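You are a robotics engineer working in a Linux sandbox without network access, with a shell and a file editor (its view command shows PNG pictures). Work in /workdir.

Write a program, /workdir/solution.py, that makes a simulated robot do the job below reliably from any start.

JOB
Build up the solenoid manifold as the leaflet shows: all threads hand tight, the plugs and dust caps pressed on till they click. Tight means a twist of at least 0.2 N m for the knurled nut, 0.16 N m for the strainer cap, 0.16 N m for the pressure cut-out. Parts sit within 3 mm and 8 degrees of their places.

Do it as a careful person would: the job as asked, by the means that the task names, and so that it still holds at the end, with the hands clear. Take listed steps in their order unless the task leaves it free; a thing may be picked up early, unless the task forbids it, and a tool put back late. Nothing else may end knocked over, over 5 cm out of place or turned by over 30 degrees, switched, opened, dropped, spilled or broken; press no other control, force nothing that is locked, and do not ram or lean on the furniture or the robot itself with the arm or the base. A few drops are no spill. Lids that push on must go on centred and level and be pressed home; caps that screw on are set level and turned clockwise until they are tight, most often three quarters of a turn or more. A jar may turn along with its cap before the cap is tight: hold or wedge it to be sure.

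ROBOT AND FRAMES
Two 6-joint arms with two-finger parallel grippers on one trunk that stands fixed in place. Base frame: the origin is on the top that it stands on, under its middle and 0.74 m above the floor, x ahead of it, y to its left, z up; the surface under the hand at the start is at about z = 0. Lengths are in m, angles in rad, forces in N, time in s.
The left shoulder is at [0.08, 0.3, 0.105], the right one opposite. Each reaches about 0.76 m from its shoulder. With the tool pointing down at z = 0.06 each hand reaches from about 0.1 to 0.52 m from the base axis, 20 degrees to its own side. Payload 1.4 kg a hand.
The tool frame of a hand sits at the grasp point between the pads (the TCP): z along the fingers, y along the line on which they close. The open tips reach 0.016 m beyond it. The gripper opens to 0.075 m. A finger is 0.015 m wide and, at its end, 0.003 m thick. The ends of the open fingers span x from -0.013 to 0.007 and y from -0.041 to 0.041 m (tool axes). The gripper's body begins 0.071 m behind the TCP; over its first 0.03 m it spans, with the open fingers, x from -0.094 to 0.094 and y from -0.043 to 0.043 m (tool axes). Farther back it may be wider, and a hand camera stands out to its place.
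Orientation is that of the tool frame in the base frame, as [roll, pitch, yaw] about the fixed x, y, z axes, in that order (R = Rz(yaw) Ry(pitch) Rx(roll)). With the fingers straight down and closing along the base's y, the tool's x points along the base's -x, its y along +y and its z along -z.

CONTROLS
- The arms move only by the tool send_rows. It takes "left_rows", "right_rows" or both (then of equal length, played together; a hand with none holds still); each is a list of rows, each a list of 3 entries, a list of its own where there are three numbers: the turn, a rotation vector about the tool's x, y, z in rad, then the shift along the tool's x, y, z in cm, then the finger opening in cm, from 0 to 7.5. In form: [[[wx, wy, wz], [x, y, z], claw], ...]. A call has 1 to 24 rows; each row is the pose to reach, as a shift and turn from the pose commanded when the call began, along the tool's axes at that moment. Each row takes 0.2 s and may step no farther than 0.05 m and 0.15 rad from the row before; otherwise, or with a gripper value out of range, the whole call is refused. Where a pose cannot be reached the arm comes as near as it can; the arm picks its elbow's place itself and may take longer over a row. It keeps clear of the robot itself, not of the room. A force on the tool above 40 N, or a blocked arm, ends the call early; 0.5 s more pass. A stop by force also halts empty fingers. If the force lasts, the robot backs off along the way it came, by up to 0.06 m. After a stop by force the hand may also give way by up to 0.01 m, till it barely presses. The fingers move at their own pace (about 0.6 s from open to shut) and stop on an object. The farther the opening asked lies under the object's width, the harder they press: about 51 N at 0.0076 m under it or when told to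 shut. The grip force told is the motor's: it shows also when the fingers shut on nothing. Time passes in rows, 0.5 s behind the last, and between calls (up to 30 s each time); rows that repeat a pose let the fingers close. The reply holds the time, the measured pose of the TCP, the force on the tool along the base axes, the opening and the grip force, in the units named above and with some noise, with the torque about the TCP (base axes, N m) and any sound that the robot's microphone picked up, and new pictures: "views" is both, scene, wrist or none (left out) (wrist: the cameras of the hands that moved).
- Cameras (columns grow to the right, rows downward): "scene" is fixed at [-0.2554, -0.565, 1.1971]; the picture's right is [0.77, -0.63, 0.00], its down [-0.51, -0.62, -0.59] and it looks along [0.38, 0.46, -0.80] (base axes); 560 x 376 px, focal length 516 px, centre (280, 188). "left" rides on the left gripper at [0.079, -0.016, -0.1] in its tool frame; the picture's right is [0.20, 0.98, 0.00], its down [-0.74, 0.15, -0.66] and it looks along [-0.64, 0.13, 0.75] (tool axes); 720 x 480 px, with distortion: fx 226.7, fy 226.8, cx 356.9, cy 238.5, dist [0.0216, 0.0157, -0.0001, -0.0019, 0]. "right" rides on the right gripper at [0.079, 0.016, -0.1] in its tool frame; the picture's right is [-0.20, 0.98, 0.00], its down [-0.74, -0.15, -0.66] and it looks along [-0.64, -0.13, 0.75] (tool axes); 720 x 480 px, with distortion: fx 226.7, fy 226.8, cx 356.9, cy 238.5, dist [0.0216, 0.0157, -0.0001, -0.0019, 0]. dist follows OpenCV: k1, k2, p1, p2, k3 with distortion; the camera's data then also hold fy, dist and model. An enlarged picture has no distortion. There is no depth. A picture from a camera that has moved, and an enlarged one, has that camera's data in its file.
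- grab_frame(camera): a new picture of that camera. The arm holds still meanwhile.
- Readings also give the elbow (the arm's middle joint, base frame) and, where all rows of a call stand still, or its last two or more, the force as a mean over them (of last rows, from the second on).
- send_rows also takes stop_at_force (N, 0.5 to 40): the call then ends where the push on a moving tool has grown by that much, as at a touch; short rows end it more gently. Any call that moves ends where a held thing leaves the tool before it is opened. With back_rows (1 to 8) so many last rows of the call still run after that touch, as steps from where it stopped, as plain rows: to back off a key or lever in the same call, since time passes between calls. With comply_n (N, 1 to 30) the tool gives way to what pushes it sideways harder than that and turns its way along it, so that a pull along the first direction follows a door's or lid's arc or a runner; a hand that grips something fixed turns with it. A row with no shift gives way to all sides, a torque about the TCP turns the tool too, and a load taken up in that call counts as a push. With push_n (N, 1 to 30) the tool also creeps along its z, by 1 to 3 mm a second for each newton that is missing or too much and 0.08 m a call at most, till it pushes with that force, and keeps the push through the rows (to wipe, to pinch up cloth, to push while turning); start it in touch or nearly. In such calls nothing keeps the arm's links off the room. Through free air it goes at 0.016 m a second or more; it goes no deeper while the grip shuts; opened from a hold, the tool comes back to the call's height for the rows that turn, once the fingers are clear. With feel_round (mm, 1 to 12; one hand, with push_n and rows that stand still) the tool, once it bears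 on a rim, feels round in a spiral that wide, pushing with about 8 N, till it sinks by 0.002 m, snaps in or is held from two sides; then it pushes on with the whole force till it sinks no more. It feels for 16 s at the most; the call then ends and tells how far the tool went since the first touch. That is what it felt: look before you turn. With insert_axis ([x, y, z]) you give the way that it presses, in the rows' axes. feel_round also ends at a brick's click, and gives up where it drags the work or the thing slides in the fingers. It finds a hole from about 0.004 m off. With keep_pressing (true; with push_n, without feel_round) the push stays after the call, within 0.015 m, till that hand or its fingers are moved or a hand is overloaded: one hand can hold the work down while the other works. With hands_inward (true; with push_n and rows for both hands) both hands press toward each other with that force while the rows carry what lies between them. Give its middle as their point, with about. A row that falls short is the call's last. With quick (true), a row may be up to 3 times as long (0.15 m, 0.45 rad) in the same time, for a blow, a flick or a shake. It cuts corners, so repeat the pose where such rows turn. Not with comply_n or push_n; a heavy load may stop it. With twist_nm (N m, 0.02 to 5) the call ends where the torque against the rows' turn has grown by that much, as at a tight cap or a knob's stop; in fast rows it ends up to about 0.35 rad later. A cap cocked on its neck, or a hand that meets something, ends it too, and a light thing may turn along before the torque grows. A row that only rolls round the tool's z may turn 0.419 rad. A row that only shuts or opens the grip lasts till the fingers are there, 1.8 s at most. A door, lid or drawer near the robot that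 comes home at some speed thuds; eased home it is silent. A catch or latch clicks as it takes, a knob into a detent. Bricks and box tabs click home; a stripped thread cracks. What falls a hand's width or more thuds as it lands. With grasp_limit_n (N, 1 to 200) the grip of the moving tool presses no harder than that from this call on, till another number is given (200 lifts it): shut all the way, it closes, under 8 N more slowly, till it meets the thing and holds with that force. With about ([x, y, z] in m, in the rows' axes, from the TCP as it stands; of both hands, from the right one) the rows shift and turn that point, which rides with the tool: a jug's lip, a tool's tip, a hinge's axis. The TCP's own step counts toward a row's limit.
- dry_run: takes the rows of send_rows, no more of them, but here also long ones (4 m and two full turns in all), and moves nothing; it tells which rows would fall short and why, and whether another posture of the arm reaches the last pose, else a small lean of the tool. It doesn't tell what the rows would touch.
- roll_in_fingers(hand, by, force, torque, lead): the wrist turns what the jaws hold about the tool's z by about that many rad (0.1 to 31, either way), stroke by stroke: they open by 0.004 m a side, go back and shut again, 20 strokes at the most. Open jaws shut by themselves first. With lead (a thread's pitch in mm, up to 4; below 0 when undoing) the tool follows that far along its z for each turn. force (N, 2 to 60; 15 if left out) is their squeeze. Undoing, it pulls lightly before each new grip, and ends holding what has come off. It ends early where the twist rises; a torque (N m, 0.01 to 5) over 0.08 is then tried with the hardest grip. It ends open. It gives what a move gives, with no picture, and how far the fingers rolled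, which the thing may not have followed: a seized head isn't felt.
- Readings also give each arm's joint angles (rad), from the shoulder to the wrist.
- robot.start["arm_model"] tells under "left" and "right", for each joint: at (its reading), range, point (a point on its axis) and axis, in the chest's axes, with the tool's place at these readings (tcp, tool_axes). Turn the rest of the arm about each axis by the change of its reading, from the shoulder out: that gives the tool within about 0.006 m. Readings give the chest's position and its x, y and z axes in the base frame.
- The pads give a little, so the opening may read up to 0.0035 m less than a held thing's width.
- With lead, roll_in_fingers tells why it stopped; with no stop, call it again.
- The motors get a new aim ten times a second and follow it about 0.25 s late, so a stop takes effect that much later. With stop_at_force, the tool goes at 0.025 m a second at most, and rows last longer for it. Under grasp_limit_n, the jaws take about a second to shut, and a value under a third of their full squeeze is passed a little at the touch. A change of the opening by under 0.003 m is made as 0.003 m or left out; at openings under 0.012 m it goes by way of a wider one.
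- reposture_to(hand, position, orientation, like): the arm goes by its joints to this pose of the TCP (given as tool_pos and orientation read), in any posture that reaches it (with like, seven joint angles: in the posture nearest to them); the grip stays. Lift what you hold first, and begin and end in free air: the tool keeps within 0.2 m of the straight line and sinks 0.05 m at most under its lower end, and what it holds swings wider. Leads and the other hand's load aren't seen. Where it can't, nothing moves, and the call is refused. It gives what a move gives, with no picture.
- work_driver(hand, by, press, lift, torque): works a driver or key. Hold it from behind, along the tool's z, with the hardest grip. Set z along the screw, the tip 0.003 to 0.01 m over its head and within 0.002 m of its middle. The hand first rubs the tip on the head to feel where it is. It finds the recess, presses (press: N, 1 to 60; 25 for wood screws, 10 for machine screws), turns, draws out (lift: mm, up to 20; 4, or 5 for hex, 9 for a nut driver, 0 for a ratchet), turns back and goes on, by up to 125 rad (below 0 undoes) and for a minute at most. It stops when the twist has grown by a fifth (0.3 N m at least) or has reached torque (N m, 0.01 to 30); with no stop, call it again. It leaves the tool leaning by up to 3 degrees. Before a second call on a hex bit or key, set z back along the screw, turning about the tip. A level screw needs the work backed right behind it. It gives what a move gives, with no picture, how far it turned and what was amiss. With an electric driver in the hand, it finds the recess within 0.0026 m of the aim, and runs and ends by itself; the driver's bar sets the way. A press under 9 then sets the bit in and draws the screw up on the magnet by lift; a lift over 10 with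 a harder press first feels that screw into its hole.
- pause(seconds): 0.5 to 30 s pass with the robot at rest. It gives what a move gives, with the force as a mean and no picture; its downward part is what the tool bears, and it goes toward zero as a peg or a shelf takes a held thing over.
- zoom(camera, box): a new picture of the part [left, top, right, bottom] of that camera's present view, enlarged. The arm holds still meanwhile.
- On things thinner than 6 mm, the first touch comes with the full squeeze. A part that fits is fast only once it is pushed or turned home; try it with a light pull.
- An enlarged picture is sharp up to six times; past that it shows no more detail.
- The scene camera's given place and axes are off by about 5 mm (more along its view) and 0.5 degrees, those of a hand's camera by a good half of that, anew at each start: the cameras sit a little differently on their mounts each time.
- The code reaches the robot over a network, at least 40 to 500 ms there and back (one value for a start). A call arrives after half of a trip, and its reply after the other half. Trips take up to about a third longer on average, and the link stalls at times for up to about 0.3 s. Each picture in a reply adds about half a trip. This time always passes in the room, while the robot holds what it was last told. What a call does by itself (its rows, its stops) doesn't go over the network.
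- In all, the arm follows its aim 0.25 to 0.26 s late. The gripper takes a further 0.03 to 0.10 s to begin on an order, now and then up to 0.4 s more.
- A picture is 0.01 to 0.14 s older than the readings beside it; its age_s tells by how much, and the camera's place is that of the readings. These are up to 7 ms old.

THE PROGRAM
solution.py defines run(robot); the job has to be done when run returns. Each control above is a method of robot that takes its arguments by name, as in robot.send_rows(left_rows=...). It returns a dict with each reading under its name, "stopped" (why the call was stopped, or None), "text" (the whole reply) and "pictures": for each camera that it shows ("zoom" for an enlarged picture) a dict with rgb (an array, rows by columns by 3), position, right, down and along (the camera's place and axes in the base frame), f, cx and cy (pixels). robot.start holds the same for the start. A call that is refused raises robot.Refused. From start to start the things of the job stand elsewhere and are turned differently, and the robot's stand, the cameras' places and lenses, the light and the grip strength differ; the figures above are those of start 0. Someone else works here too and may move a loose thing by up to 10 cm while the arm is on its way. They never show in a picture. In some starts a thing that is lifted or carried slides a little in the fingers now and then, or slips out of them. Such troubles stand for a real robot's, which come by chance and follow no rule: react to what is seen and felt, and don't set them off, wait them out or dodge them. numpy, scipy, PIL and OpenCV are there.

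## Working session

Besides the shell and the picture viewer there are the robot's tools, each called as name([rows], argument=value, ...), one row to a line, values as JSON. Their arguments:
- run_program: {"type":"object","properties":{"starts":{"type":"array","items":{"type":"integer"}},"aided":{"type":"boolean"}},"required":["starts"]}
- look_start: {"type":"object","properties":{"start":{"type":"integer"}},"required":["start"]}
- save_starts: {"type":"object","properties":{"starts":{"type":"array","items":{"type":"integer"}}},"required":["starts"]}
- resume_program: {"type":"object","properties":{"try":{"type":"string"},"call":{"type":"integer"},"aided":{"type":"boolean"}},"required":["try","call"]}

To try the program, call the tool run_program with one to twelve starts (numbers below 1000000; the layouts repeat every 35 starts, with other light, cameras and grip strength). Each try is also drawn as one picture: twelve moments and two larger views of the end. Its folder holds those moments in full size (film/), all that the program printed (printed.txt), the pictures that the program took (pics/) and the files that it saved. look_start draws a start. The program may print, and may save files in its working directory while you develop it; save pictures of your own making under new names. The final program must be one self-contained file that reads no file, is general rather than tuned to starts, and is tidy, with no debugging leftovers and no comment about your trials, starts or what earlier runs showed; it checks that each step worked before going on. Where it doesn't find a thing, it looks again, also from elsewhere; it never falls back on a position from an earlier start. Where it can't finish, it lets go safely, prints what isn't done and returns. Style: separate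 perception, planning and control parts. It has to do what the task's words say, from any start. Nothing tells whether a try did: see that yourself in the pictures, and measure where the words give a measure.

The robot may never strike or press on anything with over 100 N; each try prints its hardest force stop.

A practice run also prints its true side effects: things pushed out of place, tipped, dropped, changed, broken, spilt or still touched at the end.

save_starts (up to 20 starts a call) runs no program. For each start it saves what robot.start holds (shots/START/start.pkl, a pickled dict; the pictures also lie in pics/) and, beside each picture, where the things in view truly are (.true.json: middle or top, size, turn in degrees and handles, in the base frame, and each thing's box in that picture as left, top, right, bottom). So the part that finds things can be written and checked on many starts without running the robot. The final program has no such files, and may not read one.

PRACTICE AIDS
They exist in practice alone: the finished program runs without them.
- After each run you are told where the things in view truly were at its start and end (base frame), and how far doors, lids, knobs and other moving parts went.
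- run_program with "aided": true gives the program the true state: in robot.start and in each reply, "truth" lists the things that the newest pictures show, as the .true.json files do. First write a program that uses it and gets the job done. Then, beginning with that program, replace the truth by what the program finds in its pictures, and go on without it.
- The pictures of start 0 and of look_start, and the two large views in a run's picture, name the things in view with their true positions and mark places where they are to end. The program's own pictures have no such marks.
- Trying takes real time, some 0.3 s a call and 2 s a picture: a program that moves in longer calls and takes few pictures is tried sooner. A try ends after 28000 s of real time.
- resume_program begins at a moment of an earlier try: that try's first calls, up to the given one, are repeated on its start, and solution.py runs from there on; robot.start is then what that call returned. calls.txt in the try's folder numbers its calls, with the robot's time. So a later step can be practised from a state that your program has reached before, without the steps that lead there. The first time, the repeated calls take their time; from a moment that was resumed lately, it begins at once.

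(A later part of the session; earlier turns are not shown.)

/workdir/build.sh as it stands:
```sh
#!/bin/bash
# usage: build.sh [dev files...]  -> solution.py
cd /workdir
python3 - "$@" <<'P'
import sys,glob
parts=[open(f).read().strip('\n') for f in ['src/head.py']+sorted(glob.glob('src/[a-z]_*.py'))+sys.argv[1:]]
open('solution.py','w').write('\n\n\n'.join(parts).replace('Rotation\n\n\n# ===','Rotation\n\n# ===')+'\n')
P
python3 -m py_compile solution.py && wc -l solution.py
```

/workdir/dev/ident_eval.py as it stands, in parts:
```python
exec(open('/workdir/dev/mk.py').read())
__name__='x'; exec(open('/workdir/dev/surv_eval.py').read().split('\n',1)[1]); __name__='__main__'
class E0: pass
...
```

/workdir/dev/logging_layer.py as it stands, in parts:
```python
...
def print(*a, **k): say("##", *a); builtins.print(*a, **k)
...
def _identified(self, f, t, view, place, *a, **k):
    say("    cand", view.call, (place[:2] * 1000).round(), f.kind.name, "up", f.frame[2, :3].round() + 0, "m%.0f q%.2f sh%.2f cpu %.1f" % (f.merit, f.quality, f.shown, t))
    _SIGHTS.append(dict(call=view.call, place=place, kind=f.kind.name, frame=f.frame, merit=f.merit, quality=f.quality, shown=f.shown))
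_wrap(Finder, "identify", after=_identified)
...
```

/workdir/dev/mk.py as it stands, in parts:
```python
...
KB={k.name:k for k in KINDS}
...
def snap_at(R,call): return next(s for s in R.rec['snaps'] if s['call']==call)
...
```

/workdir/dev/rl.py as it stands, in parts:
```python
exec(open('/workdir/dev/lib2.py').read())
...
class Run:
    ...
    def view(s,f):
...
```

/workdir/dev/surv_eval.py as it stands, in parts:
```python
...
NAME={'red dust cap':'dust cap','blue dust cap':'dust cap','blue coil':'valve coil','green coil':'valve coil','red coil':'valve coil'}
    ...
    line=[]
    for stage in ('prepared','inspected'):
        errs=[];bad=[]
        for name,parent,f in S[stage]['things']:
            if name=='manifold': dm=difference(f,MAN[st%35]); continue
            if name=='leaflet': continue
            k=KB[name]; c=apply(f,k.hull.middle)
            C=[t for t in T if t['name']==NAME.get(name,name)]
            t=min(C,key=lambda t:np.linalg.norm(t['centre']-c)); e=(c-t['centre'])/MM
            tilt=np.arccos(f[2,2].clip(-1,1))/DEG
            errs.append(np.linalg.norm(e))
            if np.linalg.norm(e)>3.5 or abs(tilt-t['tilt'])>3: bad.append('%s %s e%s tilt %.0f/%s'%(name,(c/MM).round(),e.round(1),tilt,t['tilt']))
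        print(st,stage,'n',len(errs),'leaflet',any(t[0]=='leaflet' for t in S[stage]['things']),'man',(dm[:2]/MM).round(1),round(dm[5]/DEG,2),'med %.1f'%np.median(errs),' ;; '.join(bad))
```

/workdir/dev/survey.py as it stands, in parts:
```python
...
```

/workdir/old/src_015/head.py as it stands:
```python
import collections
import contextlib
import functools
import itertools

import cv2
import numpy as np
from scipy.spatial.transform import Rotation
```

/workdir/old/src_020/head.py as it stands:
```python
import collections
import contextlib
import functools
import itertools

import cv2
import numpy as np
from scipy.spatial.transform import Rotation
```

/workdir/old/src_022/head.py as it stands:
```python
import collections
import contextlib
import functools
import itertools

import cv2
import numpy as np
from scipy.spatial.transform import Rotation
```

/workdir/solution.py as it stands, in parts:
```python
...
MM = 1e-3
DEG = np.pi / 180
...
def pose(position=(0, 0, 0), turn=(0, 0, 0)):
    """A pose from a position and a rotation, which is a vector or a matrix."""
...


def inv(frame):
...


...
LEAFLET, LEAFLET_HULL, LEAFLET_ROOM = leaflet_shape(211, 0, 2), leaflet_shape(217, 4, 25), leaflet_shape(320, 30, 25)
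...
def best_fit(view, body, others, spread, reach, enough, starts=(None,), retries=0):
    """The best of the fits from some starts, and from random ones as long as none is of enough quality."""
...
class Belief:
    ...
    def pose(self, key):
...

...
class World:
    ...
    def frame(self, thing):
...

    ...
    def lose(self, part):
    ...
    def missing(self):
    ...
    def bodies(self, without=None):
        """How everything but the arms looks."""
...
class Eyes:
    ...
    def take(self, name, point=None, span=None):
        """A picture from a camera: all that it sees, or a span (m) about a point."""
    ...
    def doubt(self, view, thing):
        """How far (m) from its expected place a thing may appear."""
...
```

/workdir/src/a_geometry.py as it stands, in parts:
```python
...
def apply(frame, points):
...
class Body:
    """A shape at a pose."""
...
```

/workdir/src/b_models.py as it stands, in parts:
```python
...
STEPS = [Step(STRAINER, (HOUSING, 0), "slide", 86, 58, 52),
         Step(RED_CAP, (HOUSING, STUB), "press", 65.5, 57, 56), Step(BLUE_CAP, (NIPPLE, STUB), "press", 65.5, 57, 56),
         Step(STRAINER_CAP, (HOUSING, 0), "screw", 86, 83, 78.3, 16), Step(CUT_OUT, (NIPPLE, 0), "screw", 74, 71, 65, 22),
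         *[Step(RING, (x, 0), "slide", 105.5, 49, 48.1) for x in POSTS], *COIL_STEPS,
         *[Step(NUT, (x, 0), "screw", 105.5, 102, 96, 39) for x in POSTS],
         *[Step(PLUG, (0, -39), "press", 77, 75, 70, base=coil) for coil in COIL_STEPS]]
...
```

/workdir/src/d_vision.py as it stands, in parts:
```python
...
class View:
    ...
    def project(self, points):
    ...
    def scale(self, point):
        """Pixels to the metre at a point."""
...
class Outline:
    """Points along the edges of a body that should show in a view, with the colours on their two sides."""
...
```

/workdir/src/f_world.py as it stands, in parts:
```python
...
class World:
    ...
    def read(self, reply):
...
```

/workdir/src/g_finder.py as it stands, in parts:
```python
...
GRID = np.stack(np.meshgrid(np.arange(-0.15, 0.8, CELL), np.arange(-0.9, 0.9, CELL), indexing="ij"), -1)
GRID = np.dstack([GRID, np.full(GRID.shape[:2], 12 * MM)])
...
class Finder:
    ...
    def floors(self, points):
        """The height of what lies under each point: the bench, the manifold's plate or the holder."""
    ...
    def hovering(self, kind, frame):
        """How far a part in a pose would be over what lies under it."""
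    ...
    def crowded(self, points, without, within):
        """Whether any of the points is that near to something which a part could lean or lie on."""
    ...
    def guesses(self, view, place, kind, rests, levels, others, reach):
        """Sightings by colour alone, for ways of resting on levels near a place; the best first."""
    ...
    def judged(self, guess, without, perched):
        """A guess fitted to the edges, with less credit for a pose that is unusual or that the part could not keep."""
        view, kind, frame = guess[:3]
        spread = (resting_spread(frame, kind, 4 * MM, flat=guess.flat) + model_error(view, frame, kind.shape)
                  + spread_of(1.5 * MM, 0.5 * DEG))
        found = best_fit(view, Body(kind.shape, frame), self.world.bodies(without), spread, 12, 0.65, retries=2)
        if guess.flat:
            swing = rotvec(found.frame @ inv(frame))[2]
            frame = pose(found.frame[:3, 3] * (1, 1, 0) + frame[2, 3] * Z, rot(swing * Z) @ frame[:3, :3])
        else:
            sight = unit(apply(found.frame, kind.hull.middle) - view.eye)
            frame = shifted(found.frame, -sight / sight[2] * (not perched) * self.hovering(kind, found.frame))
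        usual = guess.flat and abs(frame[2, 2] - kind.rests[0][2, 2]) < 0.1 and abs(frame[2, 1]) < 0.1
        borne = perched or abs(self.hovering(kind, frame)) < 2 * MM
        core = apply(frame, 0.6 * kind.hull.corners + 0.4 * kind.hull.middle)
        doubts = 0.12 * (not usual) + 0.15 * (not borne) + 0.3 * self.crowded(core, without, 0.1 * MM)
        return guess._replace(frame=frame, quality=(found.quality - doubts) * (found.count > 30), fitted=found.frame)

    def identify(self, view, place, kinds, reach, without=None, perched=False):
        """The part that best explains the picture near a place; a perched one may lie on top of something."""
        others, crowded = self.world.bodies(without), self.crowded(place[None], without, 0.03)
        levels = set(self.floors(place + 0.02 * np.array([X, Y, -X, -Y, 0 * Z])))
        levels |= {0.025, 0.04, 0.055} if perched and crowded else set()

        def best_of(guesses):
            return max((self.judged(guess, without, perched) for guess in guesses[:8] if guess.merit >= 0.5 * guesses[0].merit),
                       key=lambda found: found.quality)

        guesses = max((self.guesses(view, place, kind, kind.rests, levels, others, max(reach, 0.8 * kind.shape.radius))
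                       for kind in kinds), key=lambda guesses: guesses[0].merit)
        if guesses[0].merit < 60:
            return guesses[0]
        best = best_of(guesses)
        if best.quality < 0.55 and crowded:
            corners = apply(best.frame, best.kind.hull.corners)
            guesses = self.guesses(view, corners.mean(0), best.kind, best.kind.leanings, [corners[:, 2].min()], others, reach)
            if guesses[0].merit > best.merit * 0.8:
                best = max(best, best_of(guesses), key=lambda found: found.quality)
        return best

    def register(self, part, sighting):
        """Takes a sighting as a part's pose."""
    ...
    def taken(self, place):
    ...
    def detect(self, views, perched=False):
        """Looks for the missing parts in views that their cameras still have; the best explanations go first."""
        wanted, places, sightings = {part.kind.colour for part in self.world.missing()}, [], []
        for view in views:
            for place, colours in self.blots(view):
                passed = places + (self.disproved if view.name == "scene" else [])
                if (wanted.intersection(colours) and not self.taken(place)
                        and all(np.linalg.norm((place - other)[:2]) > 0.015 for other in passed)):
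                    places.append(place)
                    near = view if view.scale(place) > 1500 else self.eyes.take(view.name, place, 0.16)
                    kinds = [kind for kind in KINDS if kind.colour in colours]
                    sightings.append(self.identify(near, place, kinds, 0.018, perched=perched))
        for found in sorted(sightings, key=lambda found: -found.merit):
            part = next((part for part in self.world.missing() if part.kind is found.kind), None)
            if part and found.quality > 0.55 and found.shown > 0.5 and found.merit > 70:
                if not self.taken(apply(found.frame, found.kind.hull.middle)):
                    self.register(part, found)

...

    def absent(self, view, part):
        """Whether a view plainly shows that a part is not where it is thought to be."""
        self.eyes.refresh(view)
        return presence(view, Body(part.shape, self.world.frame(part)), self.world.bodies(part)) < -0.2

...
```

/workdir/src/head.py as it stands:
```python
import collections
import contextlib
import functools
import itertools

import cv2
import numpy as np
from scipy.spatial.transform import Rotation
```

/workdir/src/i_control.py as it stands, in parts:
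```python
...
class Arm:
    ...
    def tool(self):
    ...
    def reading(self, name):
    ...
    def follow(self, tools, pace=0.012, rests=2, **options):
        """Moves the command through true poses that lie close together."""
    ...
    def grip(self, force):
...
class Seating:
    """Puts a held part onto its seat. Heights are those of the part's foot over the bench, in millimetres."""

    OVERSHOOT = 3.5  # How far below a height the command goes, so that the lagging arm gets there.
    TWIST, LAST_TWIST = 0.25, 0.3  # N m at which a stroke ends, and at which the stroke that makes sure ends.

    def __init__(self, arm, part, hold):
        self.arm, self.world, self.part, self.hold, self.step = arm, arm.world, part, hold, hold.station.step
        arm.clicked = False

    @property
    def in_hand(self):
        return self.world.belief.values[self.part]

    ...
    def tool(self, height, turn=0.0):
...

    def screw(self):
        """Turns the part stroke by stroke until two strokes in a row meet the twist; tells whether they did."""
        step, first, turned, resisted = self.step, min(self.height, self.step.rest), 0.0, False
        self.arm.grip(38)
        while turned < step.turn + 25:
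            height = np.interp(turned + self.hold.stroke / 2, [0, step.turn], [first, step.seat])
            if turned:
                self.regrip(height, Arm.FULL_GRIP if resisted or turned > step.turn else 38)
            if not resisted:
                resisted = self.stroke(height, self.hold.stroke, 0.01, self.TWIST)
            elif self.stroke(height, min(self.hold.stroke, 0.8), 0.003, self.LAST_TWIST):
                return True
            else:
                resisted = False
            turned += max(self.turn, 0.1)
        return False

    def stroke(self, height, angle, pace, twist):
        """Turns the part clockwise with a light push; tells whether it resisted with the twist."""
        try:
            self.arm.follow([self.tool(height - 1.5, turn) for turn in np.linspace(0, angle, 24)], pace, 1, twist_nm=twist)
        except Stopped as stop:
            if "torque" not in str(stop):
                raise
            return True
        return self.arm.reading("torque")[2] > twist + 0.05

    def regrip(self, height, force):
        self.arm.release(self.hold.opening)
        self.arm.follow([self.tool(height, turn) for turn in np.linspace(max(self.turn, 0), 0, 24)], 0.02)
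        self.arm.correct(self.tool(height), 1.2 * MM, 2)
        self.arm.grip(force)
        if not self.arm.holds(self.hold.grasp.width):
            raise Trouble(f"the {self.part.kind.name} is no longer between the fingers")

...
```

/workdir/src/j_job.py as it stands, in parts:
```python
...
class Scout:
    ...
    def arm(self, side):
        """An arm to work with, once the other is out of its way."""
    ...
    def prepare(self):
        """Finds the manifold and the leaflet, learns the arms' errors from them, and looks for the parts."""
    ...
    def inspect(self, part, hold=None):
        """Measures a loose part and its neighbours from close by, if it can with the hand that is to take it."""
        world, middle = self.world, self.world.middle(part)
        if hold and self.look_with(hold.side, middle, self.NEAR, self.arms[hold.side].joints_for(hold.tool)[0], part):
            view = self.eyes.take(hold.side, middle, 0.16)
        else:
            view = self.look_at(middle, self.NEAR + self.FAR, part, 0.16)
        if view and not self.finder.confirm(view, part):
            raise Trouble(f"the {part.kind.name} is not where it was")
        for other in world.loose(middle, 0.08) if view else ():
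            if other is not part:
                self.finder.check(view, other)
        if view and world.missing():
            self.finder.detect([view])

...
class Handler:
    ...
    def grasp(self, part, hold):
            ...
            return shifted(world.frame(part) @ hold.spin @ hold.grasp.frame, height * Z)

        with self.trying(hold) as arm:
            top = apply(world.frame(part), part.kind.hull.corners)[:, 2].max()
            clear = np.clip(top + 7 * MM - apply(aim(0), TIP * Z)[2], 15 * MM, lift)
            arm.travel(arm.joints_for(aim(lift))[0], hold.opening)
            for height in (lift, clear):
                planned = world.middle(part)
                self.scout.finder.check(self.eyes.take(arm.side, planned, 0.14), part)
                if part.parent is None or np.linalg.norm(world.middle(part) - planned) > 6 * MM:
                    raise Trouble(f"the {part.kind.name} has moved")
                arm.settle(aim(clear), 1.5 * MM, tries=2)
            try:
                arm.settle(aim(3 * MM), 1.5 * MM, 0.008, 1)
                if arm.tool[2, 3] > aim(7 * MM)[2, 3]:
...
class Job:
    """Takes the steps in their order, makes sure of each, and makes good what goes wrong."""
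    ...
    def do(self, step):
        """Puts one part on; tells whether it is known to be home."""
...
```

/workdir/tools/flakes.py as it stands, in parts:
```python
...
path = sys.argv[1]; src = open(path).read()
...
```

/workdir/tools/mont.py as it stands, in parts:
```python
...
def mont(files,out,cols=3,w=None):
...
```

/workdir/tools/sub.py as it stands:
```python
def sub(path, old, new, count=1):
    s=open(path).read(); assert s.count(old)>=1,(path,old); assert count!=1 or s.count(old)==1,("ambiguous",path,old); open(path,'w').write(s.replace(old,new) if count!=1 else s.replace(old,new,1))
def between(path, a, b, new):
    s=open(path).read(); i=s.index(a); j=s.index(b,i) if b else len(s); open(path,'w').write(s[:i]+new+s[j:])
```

```bash
cd /workdir && cat > dev/ident_pics.py <<'E'
exec(open('/workdir/dev/mk.py').read())
def tile(R,call,kind,frame,label,span=0.05,px=240):
    sn=snap_at(R,call); v=R.view(sn); k=KB[kind]
    c=apply(frame,k.hull.middle); p=v.project(c); h=int(span*v.scale(c))
    im=cv2.getRectSubPix(v.rgb,(2*h,2*h),tuple(map(float,p))); im=cv2.resize(im,(px,px),interpolation=cv2.INTER_CUBIC)
    o=Outline(v,Body(k.shape,frame),[])
    for q in o.pixels[::2]: cv2.circle(im,tuple(((q-p)*px/2/h+px/2).round().astype(int)),0,(0,255,255),-1)
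    cv2.putText(im,label,(2,14),0,0.5,(255,0,255),1); return im
E
cat > /tmp/p3.py <<'E'
exec(open('/workdir/dev/ident_pics.py').read())
res=pickle.load(open('/tmp/ident.pkl','rb')); ims=[]
for r in res:
    if (r['right'] and r['merit']>60 and r['q']<0.5) or (not r['right'] and r['q']>0.46) or (r['ttilt']==68 and r['ok']):
        ims.append(tile(Run(r['run']),r['call'],r['kind'],r['frame'],'%s/%d %s q%.2f %s'%(r['run'].split('start')[1],r['call'],r['kind'][:6],r['q'],'' if r['flat'] else 'L')))
mont(ims,'/tmp/a.png',6,240)
E
python3 /tmp/p3.py
```

```text
(no output)
```

View /tmp/a.png

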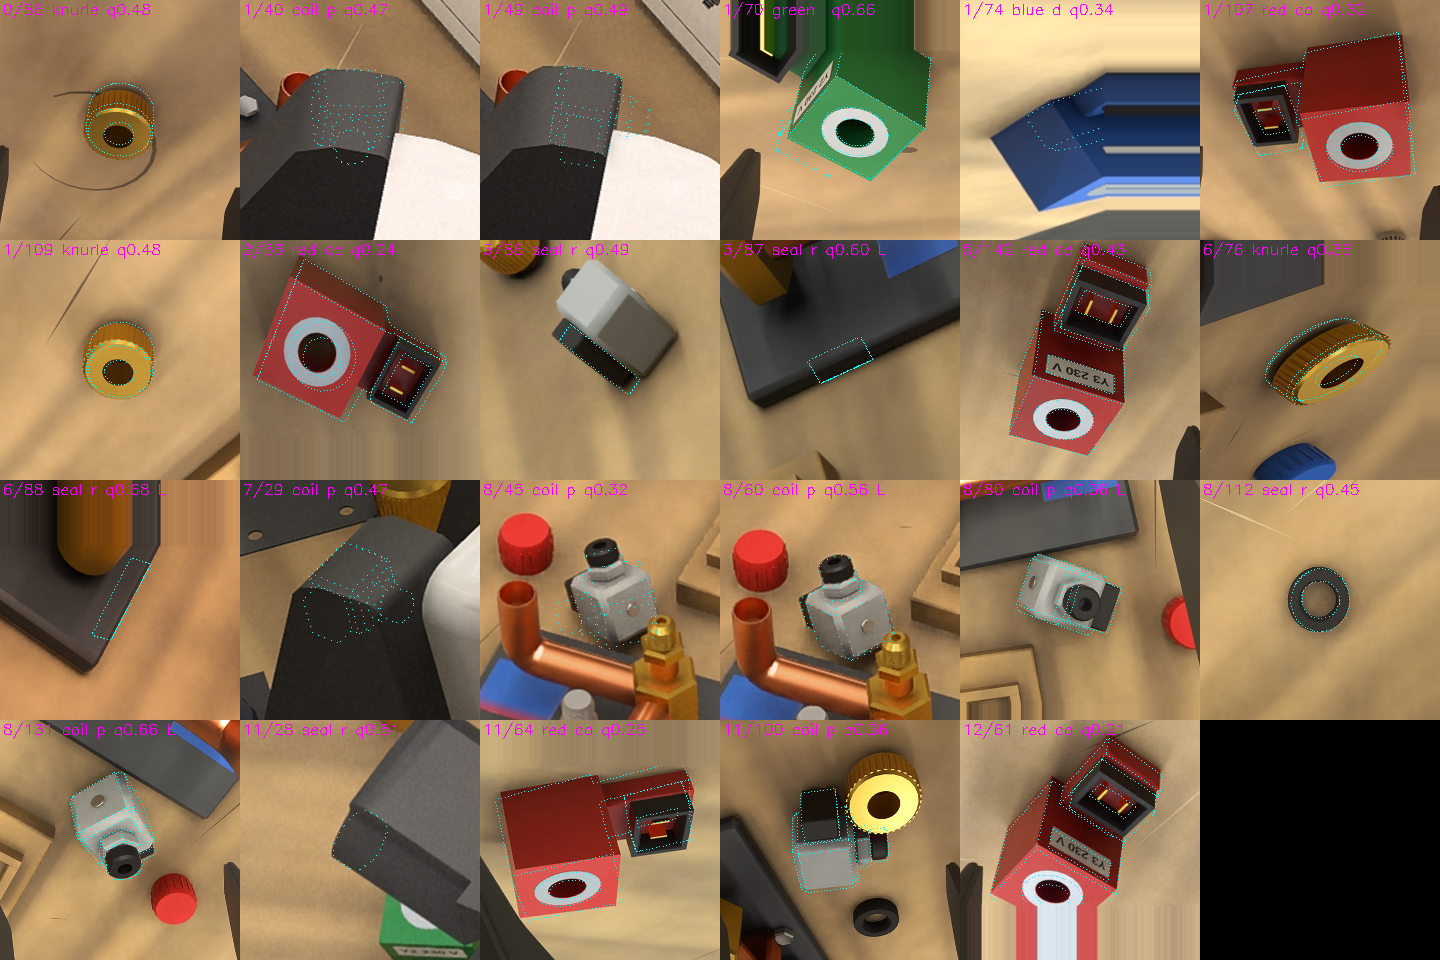

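```bash
cd /workdir && python3 - <<'E'
import sys; sys.path.insert(0,'tools')
from sub import *
sub('src/g_finder.py','''        found = best_fit(view, Body(kind.shape, frame), self.world.bodies(without), spread, 12, 0.65, retries=2)
''','''        centre = pose(apply(frame, kind.hull.middle))
        starts = [centre @ pose(turn=swing * DEG * Z) @ inv(centre) @ frame for swing in (0, -5, 5)]
        found = best_fit(view, Body(kind.shape, frame), self.world.bodies(without), spread, 12, 0.65, starts, 2)
''')
sub('src/g_finder.py','''doubts = 0.12 * (not usual) + 0.15 * (not borne) + 0.3 * self.crowded(core, without, 0.1 * MM)''',
'''doubts = (0.06 + 40 / guess.merit) * (not usual) + 0.15 * (not borne) + 0.3 * self.crowded(core, without, 0.1 * MM)''')
sub('src/g_finder.py','''        if best.quality < 0.55 and crowded:''','''        if best.quality < 0.55:''')
sub('src/g_finder.py','''        others, crowded = self.world.bodies(without), self.crowded(place[None], without, 0.03)
        levels = set(self.floors(place + 0.02 * np.array([X, Y, -X, -Y, 0 * Z])))
        levels |= {0.025, 0.04, 0.055} if perched and crowded else set()
''','''        others, levels = self.world.bodies(without), set(self.floors(place + 0.02 * np.array([X, Y, -X, -Y, 0 * Z])))
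        levels |= {0.025, 0.04, 0.055} if perched and self.crowded(place[None], without, 0.03) else set()
''')
sub('src/g_finder.py','''if guess.merit >= 0.5 * guesses[0].merit),''','''if guess.merit > 0.5 * guesses[0].merit),''')
between('src/g_finder.py','''        for found in sorted(sightings, key=lambda found: -found.merit):''','''    def absent(''','''        for found in sorted(sightings, key=lambda found: -found.merit * found.quality):
            part = next((part for part in self.world.missing() if part.kind is found.kind), None)
            middle = apply(found.frame, found.kind.hull.middle)
            if found.merit > 70 and not self.taken(middle):
                if not (part and found.quality > (0.45 if perched else 0.55) and self.register(part, found)):
                    self.unseen |= np.linalg.norm((GRID - middle)[..., :2], axis=-1) < 0.03

    def confirm(self, view, part):
        """Finds a loose part afresh near where it is thought to be; one that is not there counts as missing."""
        middle, reach = self.world.middle(part), np.clip(self.eyes.doubt(view, part), 0.012, 0.03)
        perched = self.hovering(part.kind, self.world.frame(part)) > 0.01
        found = self.identify(view, middle, [part.kind], reach, part, perched)
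        self.world.lose(part)
        if found.quality > 0.33 and self.register(part, found):
            return True
        self.disproved.append(middle)
        return False

''')
sub('src/g_finder.py',"self.eyes.take(view.name, place, 0.16)","self.eyes.take(view.name, place, 0.2)")
sub('src/j_job.py',"self.eyes.take(hold.side, middle, 0.16)","self.eyes.take(hold.side, middle, 0.2)")
sub('src/j_job.py',"self.NEAR + self.FAR, part, 0.16)","self.NEAR + self.FAR, part, 0.2)")
sub('src/j_job.py',"self.eyes.take(arm.side, planned, 0.14)","self.eyes.take(arm.side, planned, 0.17)")
sub('dev/logging_layer.py','''"m%.0f q%.2f sh%.2f cpu %.1f" % (f.merit, f.quality, f.shown, t))''','''"m%.0f q%.2f %s cpu %.1f" % (f.merit, f.quality, "" if f.flat else "LEAN", t))''')
sub('dev/logging_layer.py','''shown=f.shown))''','''flat=f.flat))''')
# compact evaluation
between('dev/surv_eval.py','''    for stage in ('prepared','inspected'):''',None,'''    for stage in ('prepared','inspected'):
        rows=[]
        for name,parent,f in S[stage]['things']:
            if name not in KB: continue
            k=KB[name]; c=apply(f,k.hull.middle)
            C=[t for t in T if t['name']==NAME.get(name,name)]
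            t=min(C,key=lambda t:np.linalg.norm(t['centre']-c)); rows.append((name,c,c-t['centre'],np.arccos(f[2,2].clip(-1,1))/DEG,t['tilt']))
        good=[r for r in rows if np.linalg.norm(r[2])<0.02]
        A=lambda c:np.array([[1,0,-c[1]],[0,1,c[0]]])
        x=np.linalg.lstsq(np.concatenate([A(r[1]) for r in good]),np.concatenate([r[2][:2] for r in good]),rcond=None)[0]
        bad=[];errs=[]
        for name,c,e,tilt,tt in rows:
            e=(e-np.r_[A(c)@x,0])/MM
            if name=='blue dust cap' and np.linalg.norm(e)>50 and tilt<1: continue
            errs.append(np.linalg.norm(e))
            if np.linalg.norm(e)>7 or abs(e[2])>1.5 or abs(tilt-tt)>3: bad.append('%s %s e%s tilt %.0f/%s'%(name,(c/MM).round(),e.round(),tilt,tt))
        print(st,stage[:4],'n',len(rows),'' if any(t[0]=='leaflet' for t in S[stage]['things']) else 'NO LEAFLET','med %.1f'%np.median(errs),' ;; '.join(bad))
''')
E
./build.sh dev/logging_layer.py dev/survey.py && python3 tools/flakes.py solution.py | grep -v "unused local" | head
```

```text
2524 solution.py
unused globals ['NUT', 'PLUG', 'RING', 'os']
long line 1346 127
long line 1356 126
long line 2425 143
long line 2438 182
long line 2439 158
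long line 2440 209
long line 2445 155
long line 2446 129
long line 2449 199
```

```bash
cd /workdir && grep -h "twist" runs/015_start0/log.txt | cut -c1-260 | sed -n '1,12p'
```

```text
[171 280s] send l 24 {'twist_nm': 0.25} gap 35.2 g 24.3 F [0.7, 0.0, 0.2] T [0.12, -0.13, 0.08]  
[178 297s] send l 23 {'twist_nm': 0.25} gap 35.0 g 24.2 F [1.2, -1.2, 1.7] T [0.18, -0.08, 0.03]  
[185 315s] send l 24 {'twist_nm': 0.25} gap 35.2 g 25.1 F [2.1, -0.3, 1.5] T [0.06, 0.15, 0.07]  
[191 330s] send l 23 {'twist_nm': 0.25} gap 35.4 g 25.2 F [0.6, -0.5, -1.1] T [0.14, -0.31, 0.06]  
[198 347s] send l 24 {'twist_nm': 0.25} gap 35.4 g 24.8 F [1.9, -0.7, 2.7] T [-0.03, 0.08, 0.11]  
[205 364s] send l 24 {'twist_nm': 0.25} gap 35.4 g 24.5 F [-0.2, 0.0, 0.1] T [0.06, -0.39, 0.04]  
[212 381s] send l 24 {'twist_nm': 0.25} gap 35.2 g 25.1 F [-0.3, -0.6, 0.1] T [0.11, -0.14, -0.06] stopped in row 23 (left hand): the torque grew by the amount asked; the commanded pose is now the measured one 
[220 395s] send l 24 {'twist_nm': 0.25} gap 35.4 g 25.4 F [-2.3, 0.8, -0.3] T [-0.07, -0.12, -0.33] stopped in row 3 (left hand): the torque grew by the amount asked; the commanded pose is now the measured one 
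[304 535s] send r 23 {'twist_nm': 0.25} gap 26.4 g 22.0 F [-0.6, 0.4, -0.5] T [0.01, -0.01, 0.03]  
[311 552s] send r 23 {'twist_nm': 0.25} gap 26.9 g 24.5 F [2.2, 2.5, 2.4] T [-0.19, 0.12, 0.05]  
[321 572s] send r 23 {'twist_nm': 0.25} gap 25.8 g 22.9 F [1.6, 2.1, 1.2] T [-0.12, 0.14, 0.09]  
[331 593s] send r 23 {'twist_nm': 0.25} gap 25.3 g 21.0 F [3.2, 1.8, 2.8] T [0.0, 0.07, 0.08]  
```

```bash
cd /workdir && grep -n -h -A3 "twist.*stopped" runs/015_start{0,1,5}/log.txt | grep -E "twist|AT|AFTER" | sed -e 's/the commanded pose.*//' -e "s/{'twist_nm': //" | cut -c1-190 | head -40
```

```text
583:[212 381s] send l 24 0.25} gap 35.2 g 25.1 F [-0.3, -0.6, 0.1] T [0.11, -0.14, -0.06] stopped in row 23 (left hand): the torque grew by the amount asked; 
584-    AT turned 2.65 [-0.2 -0.4 78.9] tilt [-0.4 -0.4] F [-0.3 -0.6  0.1]
603:[220 395s] send l 24 0.25} gap 35.4 g 25.4 F [-2.3, 0.8, -0.3] T [-0.07, -0.12, -0.33] stopped in row 3 (left hand): the torque grew by the amount asked; 
604-    AT turned 0.08 [ 3.   0.1 78.9] tilt [-0.5  0. ] F [-2.3  0.8 -0.3]
962:[365 673s] send r 23 0.25} gap 27.0 g 26.1 F [-1.0, -0.5, -0.9] T [-0.02, -0.06, -0.31] stopped in row 7 (right hand): the torque grew by the amount asked; 
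963-    AT turned 0.70 [ 1.5  0.4 63.4] tilt [-0.1 -0.4] F [-1.  -0.5 -0.9]
386:[137 264s] send l 23 0.25} gap 35.0 g 25.7 F [3.3, 1.2, 1.4] T [0.01, -0.03, -0.31] stopped in row 3 (left hand): the torque grew by the amount asked; 
387-    AT turned 0.09 [ 1.1  0.3 78.6] tilt [-0.3 -0.6] F [3.3 1.2 1.4]
728:[278 534s] send r 23 0.25} gap 26.9 g 25.9 F [0.8, -0.5, -0.3] T [0.08, -0.09, -0.02] stopped in row 22 (right hand): the torque grew by the amount asked; 
729-    AT turned 2.65 [-0.4 -1.6 62.7] tilt [ 0.3 -0.1] F [ 0.8 -0.5 -0.3]
754:[289 552s] send r 23 0.25} gap 25.5 g 24.4 F [2.3, 3.1, 2.3] T [-0.01, -0.13, -0.13] stopped in row 3 (right hand): the torque grew by the amount asked; 
755-    AT turned 0.05 [ 1.4  1.1 64. ] tilt [-0.4 -0. ] F [2.3 3.1 2.3]
563:[206 355s] send l 23 0.25} gap 35.4 g 21.8 F [-0.1, 0.5, 0.6] T [0.04, 0.03, -0.23] stopped in row 5 (left hand): the torque grew by the amount asked; 
564-    AT turned 0.40 [-1.8  2.2 78.9] tilt [ 0.3 -1.1] F [-0.1  0.5  0.6]
```

```bash
cd /workdir && python3 - <<'E'
import sys; sys.path.insert(0,'tools')
from sub import *
sub('src/i_control.py','''    TWIST, LAST_TWIST = 0.25, 0.3  # N m at which a stroke ends, and at which the stroke that makes sure ends.
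''','''    TWIST = 0.26  # N m from which on a thread counts as tight.
    RUNNING_GRIP, WRINGING_GRIP = 30, 40  # N; the fingers slip round a part at about 0.01 N m for each.
''')
between('src/i_control.py','    def screw(self):','    def regrip(','''    def screw(self):
        """Turns the part stroke by stroke until it resists, and again with a new grip; tells whether it did."""
        step, first, turned, resisted = self.step, min(self.height, self.step.rest), 0.0, False
        self.arm.grip(self.RUNNING_GRIP)
        while turned < step.turn + 25:
            height = np.interp(turned + self.hold.stroke / 2, [0, step.turn], [first, step.seat])
            if turned:
                self.regrip(height, self.WRINGING_GRIP if resisted else self.RUNNING_GRIP)
            # The last stroke runs out without a stop, since a stop would let the hand twist back.
            if resisted and self.stroke(height, min(self.hold.stroke, 0.45), 0.003):
                return True
            resisted = not resisted and self.stroke(height, self.hold.stroke, 0.01, twist_nm=self.TWIST)
            turned += max(self.turn, 0.1)
        return False

    def stroke(self, height, angle, pace, **options):
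        """Turns the part clockwise with a light push; tells whether it resisted with the twist."""
        try:
            self.arm.follow([self.tool(height - 1.5, turn) for turn in np.linspace(0, angle, 24)], pace, **options)
        except Stopped as stop:
            if "torque" not in str(stop):
                raise
            return True
        return self.arm.reading("torque")[2] > self.TWIST

''')
E
cat > dev/subset.py <<'E'
def _subset(self):
    self.scout.prepare()
    for k in (5, 8, 11, 14):
        self.do(STEPS[k])
Job.build = _subset
E
./build.sh dev/logging_layer.py dev/subset.py
```

```text
2506 solution.py
```

run_program(starts=[0,2,6,13], aided=true)

```text
start 0: the program ran to its end; ended at 335 s after 216 calls; force stops 0; side effects: none; picture: runs/023_start0/film.png
truly, at the start (base frame, m): seal ring middle [0.221, 0.168, 0.004], turned 94.0 degrees; valve coil middle [0.174, 0.244, 0.02], turned -83.0 degrees; seal ring middle [0.328, 0.429, 0.004], turned 26.0 degrees; valve coil middle [0.252, 0.263, 0.02], turned 174.0 degrees; seal ring middle [0.377, 0.496, 0.004], turned 117.0 degrees; valve coil middle [0.451, 0.272, 0.02], turned -176.0 degrees; mesh strainer middle [0.502, 0.408, 0.024], turned 157.0 degrees; knurled nut middle [0.087, 0.135, 0.008], turned 127.0 degrees; coil plug middle [0.244, 0.093, 0.013], turned -1.0 degrees; knurled nut middle [0.145, 0.039, 0.008], turned -115.0 degrees; coil plug middle [0.357, 0.045, 0.021], turned 24.0 degrees; knurled nut middle [0.457, 0.031, 0.008], turned 108.0 degrees; coil plug middle [0.181, -0.092, 0.013], turned 8.0 degrees; strainer cap middle [0.275, 0.642, 0.014], turned -152.0 degrees; pressure cut-out middle [0.227, -0.3, 0.013], turned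 -18.0 degrees; dust cap middle [0.458, 0.095, 0.008], turned -158.0 degrees
truly, at the end (base frame, m): valve coil middle [0.321, 0.241, 0.076], turned -97.0 degrees; seal ring middle [0.328, 0.429, 0.004], turned 26.0 degrees; valve coil middle [0.252, 0.263, 0.02], turned 174.0 degrees; seal ring middle [0.377, 0.496, 0.004], turned 117.0 degrees; valve coil middle [0.451, 0.272, 0.02], turned -176.0 degrees; mesh strainer middle [0.502, 0.408, 0.024], turned 157.0 degrees; knurled nut middle [0.087, 0.135, 0.008], turned 127.0 degrees; coil plug middle [0.244, 0.093, 0.013], turned -1.0 degrees; knurled nut middle [0.145, 0.039, 0.008], turned -115.0 degrees; coil plug middle [0.357, 0.045, 0.021], turned 24.0 degrees; knurled nut middle [0.457, 0.031, 0.008], turned 108.0 degrees; coil plug middle [0.181, -0.092, 0.013], turned 8.0 degrees; strainer cap middle [0.275, 0.642, 0.014], turned -152.0 degrees; pressure cut-out middle [0.227, -0.3, 0.013], turned -18.0 degrees; dust cap middle [0.439, 0.132, 0.008], turned -158.0 degrees; dust cap middle [-0.011, -0.108, 0.008], turned 52.0 degrees
Gave up: a part cannot be put down.
Not done: part 1, the mesh strainer.
Not done: part 2, the red dust cap.
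Not done: part 3, the blue dust cap.
Not done: part 4, the strainer cap.
Not done: part 5, the pressure cut-out.
Not done: part 7, the seal ring.
Not done: part 8, the seal ring.
Not done: part 10, the green coil.
Not done: part 11, the red coil.
Not done: part 12, the knurled nut.
Not done: part 13, the knurled nut.
Not done: part 14, the knurled nut.
Not done: part 15, the coil plug.
Not done: part 16, the coil plug.
Not done: part 17, the coil plug.
end 335s cpu 72

start 2: the program ran to its end; ended at 217 s after 145 calls; force stops 0; side effects: none; picture: runs/023_start2/film.png
truly, at the start (base frame, m): seal ring middle [0.233, 0.61, 0.004], turned -48.0 degrees; valve coil middle [0.295, 0.448, 0.02], turned 114.0 degrees; seal ring middle [0.558, 0.517, 0.004], turned 151.0 degrees; valve coil middle [0.15, 0.525, 0.02], turned 3.0 degrees; seal ring middle [0.328, 0.585, 0.004], turned -102.0 degrees; valve coil middle [0.2, 0.368, 0.02], turned -135.0 degrees; mesh strainer middle [0.611, 0.567, 0.024], turned 114.0 degrees; knurled nut middle [0.14, -0.125, 0.008], turned -72.0 degrees; coil plug middle [0.269, 0.009, 0.013], turned -157.0 degrees; knurled nut middle [0.227, 0.178, 0.008], turned 137.0 degrees; coil plug middle [0.245, -0.174, 0.013], turned 155.0 degrees; knurled nut middle [0.407, -0.074, 0.008], turned 119.0 degrees; coil plug middle [0.405, -0.248, 0.013], turned -47.0 degrees; strainer cap middle [0.293, 0.314, 0.014], turned 75.0 degrees; pressure cut-out middle [0.231, 0.248, 0.013], turned -81.0 degrees; dust cap middle [0.59, -0.128, 0.008], turned -147.0 degrees
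truly, at the end (base frame, m): seal ring middle [0.233, 0.61, 0.004], turned -48.0 degrees; valve coil middle [0.295, 0.448, 0.02], turned 114.0 degrees; seal ring middle [0.558, 0.517, 0.004], turned 151.0 degrees; valve coil middle [0.15, 0.525, 0.02], turned 3.0 degrees; seal ring middle [0.328, 0.585, 0.004], turned -102.0 degrees; valve coil middle [0.2, 0.368, 0.02], turned -135.0 degrees; mesh strainer middle [0.419, 0.505, 0.024], turned 110.0 degrees; knurled nut middle [0.14, -0.125, 0.008], turned -72.0 degrees; coil plug middle [0.269, 0.009, 0.013], turned -157.0 degrees; knurled nut middle [0.227, 0.178, 0.008], turned 137.0 degrees; coil plug middle [0.245, -0.174, 0.013], turned 155.0 degrees; knurled nut middle [0.407, -0.074, 0.008], turned 119.0 degrees; coil plug middle [0.405, -0.248, 0.013], turned -47.0 degrees; strainer cap middle [0.271, 0.317, 0.014], turned -75.0 degrees; pressure cut-out middle [0.231, 0.248, 0.013], turned -81.0 degrees; dust cap middle [0.59, -0.128, 0.008], turned -147.0 degrees
Gave up: no hand can get at the seal ring and bring it to its place.
Not done: part 1, the mesh strainer.
Not done: part 2, the red dust cap.
Not done: part 3, the blue dust cap.
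Not done: part 4, the strainer cap.
Not done: part 5, the pressure cut-out.
Not done: part 6, the seal ring.
Not done: part 7, the seal ring.
Not done: part 8, the seal ring.
Not done: part 9, the blue coil.
Not done: part 10, the green coil.
Not done: part 11, the red coil.
Not done: part 12, the knurled nut.
Not done: part 13, the knurled nut.
Not done: part 14, the knurled nut.
Not done: part 15, the coil plug.
Not done: part 16, the coil plug.
Not done: part 17, the coil plug.
end 217s cpu 82

start 6: the program ran to its end; ended at 389 s after 210 calls; force stops 0; side effects: none; picture: runs/023_start6/film.png
truly, at the start (base frame, m): seal ring middle [0.285, 0.167, 0.004], turned 24.0 degrees; valve coil middle [0.311, 0.08, 0.02], turned 132.0 degrees; seal ring middle [0.062, 0.144, 0.004], turned -170.0 degrees; valve coil middle [0.173, -0.181, 0.02], turned 0.0 degrees; seal ring middle [0.204, 0.211, 0.004], turned -93.0 degrees; valve coil middle [0.184, -0.014, 0.02], turned 112.0 degrees; mesh strainer middle [0.232, -0.136, 0.024], turned -41.0 degrees; knurled nut middle [0.426, -0.458, 0.008], turned 26.0 degrees; coil plug middle [0.395, -0.695, 0.013], turned 70.0 degrees; knurled nut middle [0.272, -0.418, 0.008], turned 45.0 degrees; coil plug middle [0.268, -0.556, 0.013], turned 101.0 degrees; knurled nut middle [0.168, -0.4, 0.008], turned 99.0 degrees; coil plug middle [0.519, -0.449, 0.013], turned -81.0 degrees; strainer cap middle [0.168, 0.119, 0.014], turned 51.0 degrees; pressure cut-out middle [0.261, -0.29, 0.013], turned 151.0 degrees; dust cap middle [0.561, -0.516, 0.008], turned -62.0 degrees
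truly, at the end (base frame, m): valve coil middle [0.326, -0.176, 0.076], turned -80.0 degrees; seal ring middle [0.062, 0.144, 0.004], turned -170.0 degrees; valve coil middle [0.173, -0.181, 0.02], turned 0.0 degrees; seal ring middle [0.204, 0.211, 0.004], turned -93.0 degrees; valve coil middle [0.184, -0.014, 0.02], turned 112.0 degrees; mesh strainer middle [0.232, -0.136, 0.024], turned -41.0 degrees; knurled nut middle [0.426, -0.458, 0.008], turned 26.0 degrees; coil plug middle [0.395, -0.695, 0.013], turned 70.0 degrees; knurled nut middle [0.272, -0.418, 0.008], turned 45.0 degrees; coil plug middle [0.268, -0.556, 0.013], turned 101.0 degrees; knurled nut middle [0.168, -0.4, 0.008], turned 99.0 degrees; coil plug middle [0.519, -0.449, 0.013], turned -81.0 degrees; strainer cap middle [0.168, 0.119, 0.014], turned 51.0 degrees; pressure cut-out middle [0.261, -0.29, 0.013], turned 151.0 degrees; dust cap middle [0.561, -0.516, 0.008], turned -62.0 degrees; dust cap middle [0.458, -0.519, 0.008], turned 64.0 degrees
Gave up: no hand can get at the knurled nut and bring it to its place.
Not done: part 1, the mesh strainer.
Not done: part 2, the red dust cap.
Not done: part 3, the blue dust cap.
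Not done: part 4, the strainer cap.
Not done: part 5, the pressure cut-out.
Not done: part 7, the seal ring.
Not done: part 8, the seal ring.
Not done: part 10, the green coil.
Not done: part 11, the red coil.
Not done: part 12, the knurled nut.
Not done: part 13, the knurled nut.
Not done: part 14, the knurled nut.
Not done: part 15, the coil plug.
Not done: part 16, the coil plug.
Not done: part 17, the coil plug.
end 389s cpu 140

start 13: the program ran to its end; ended at 562 s after 284 calls; force stops 0; side effects: none; picture: runs/023_start13/film.png
truly, at the start (base frame, m): valve coil middle [0.508, 0.222, 0.02], turned 151.0 degrees; seal ring middle [0.328, 0.371, 0.004], turned -149.0 degrees; valve coil middle [0.507, 0.617, 0.02], turned 132.0 degrees; seal ring middle [0.253, 0.574, 0.004], turned 44.0 degrees; valve coil middle [0.475, 0.504, 0.02], turned 42.0 degrees; mesh strainer middle [0.528, 0.69, 0.024], turned -124.0 degrees; knurled nut middle [0.041, -0.092, 0.008], turned -47.0 degrees; coil plug middle [0.399, 0.331, 0.016], turned 168.0 degrees; knurled nut middle [0.126, 0.003, 0.008], turned -49.0 degrees; coil plug middle [0.3, 0.184, 0.014], turned 143.0 degrees; knurled nut middle [0.281, -0.047, 0.008], turned -33.0 degrees; coil plug middle [0.132, -0.112, 0.013], turned -121.0 degrees; strainer cap middle [0.348, 0.463, 0.014], turned -61.0 degrees; pressure cut-out middle [0.316, 0.022, 0.013], turned -40.0 degrees; dust cap middle [0.352, -0.055, 0.008], turned -15.0 degrees; dust cap middle [0.258, 0.293, 0.008], turned 140.0 degrees
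truly, at the end (base frame, m): valve coil middle [0.421, 0.312, 0.076], turned -122.0 degrees; seal ring middle [0.434, 0.304, 0.052], turned -30.0 degrees; valve coil middle [0.507, 0.617, 0.02], turned 132.0 degrees; seal ring middle [0.253, 0.574, 0.004], turned 44.0 degrees; valve coil middle [0.475, 0.504, 0.02], turned 42.0 degrees; mesh strainer middle [0.528, 0.69, 0.024], turned -124.0 degrees; knurled nut middle [0.041, -0.092, 0.008], turned -47.0 degrees; coil plug middle [0.403, 0.401, 0.013], turned -47.0 degrees; knurled nut middle [0.126, 0.003, 0.008], turned -49.0 degrees; coil plug middle [0.3, 0.184, 0.014], turned 143.0 degrees; knurled nut middle [0.281, -0.047, 0.008], turned -33.0 degrees; coil plug middle [0.132, -0.112, 0.013], turned -121.0 degrees; strainer cap middle [0.348, 0.463, 0.014], turned -61.0 degrees; pressure cut-out middle [0.123, 0.107, 0.023], turned 46.0 degrees; dust cap middle [0.355, -0.122, 0.008], turned 1.0 degrees; dust cap middle [0.258, 0.293, 0.008], turned 140.0 degrees
Gave up: no hand can get at the knurled nut and bring it to its place.
Not done: part 1, the mesh strainer.
Not done: part 2, the red dust cap.
Not done: part 3, the blue dust cap.
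Not done: part 4, the strainer cap.
Not done: part 5, the pressure cut-out.
Not done: part 7, the seal ring.
Not done: part 8, the seal ring.
Not done: part 10, the green coil.
Not done: part 11, the red coil.
Not done: part 12, the knurled nut.
Not done: part 13, the knurled nut.
Not done: part 14, the knurled nut.
Not done: part 15, the coil plug.
Not done: part 16, the coil plug.
Not done: part 17, the coil plug.
end 562s cpu 173
```

```bash
cd /workdir && ls && wc -l src/*.py dev/*.py tools/*.py && cat build.sh && ls runs | tail -20
```

```text
__pycache__
build.sh
dev
old
pics
runs
shots
solution.py
src
start0
tools
   222 src/a_geometry.py
   231 src/b_models.py
    79 src/c_kinematics.py
   256 src/d_vision.py
   136 src/e_belief.py
   294 src/f_world.py
   194 src/g_finder.py
   299 src/h_planning.py
     9 src/head.py
   265 src/i_control.py
   409 src/j_job.py
    70 dev/ba.py
    48 dev/ba1.py
    38 dev/batch.py
    16 dev/cmdfit.py
     3 dev/col0.py
   302 dev/collect_survey.py
    26 dev/colours.py
    41 dev/common0.py
    50 dev/common1.py
     7 dev/err0.py
    28 dev/exp1.py
   117 dev/exp2.py
    31 dev/ident_eval.py
     8 dev/ident_pics.py
     9 dev/ident_show.py
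    43 dev/kin0.py
     6 dev/lib0.py
     6 dev/lib1.py
     5 dev/lib2.py
    86 dev/logging_layer.py
    27 dev/man0.py
    45 dev/man1.py
    22 dev/mk.py
    27 dev/parts0.py
    18 dev/parts1.py
    22 dev/refit.py
    18 dev/rl.py
     5 dev/subset.py
    32 dev/surv_eval.py
    22 dev/survey.py
    26 dev/sysid.py
    89 dev/vis0.py
    24 tools/flakes.py
    12 tools/mont.py
     4 tools/sub.py
    12 tools/view.py
  3739 total
#!/bin/bash
# usage: build.sh [dev files...]  -> solution.py
cd /workdir
python3 - "$@" <<'P'
import sys,glob
parts=[open(f).read().strip('\n') for f in ['src/head.py']+sorted(glob.glob('src/[a-z]_*.py'))+sys.argv[1:]]
open('solution.py','w').write('\n\n\n'.join(parts).replace('Rotation\n\n\n# ===','Rotation\n\n# ===')+'\n')
P
python3 -m py_compile solution.py && wc -l solution.py
018_start0
019_start0
020_start0
021_start0
022_start1
022_start10
022_start11
022_start12
022_start2
022_start3
022_start4
022_start5
022_start6
022_start7
022_start8
022_start9
023_start0
023_start13
023_start2
023_start6
```

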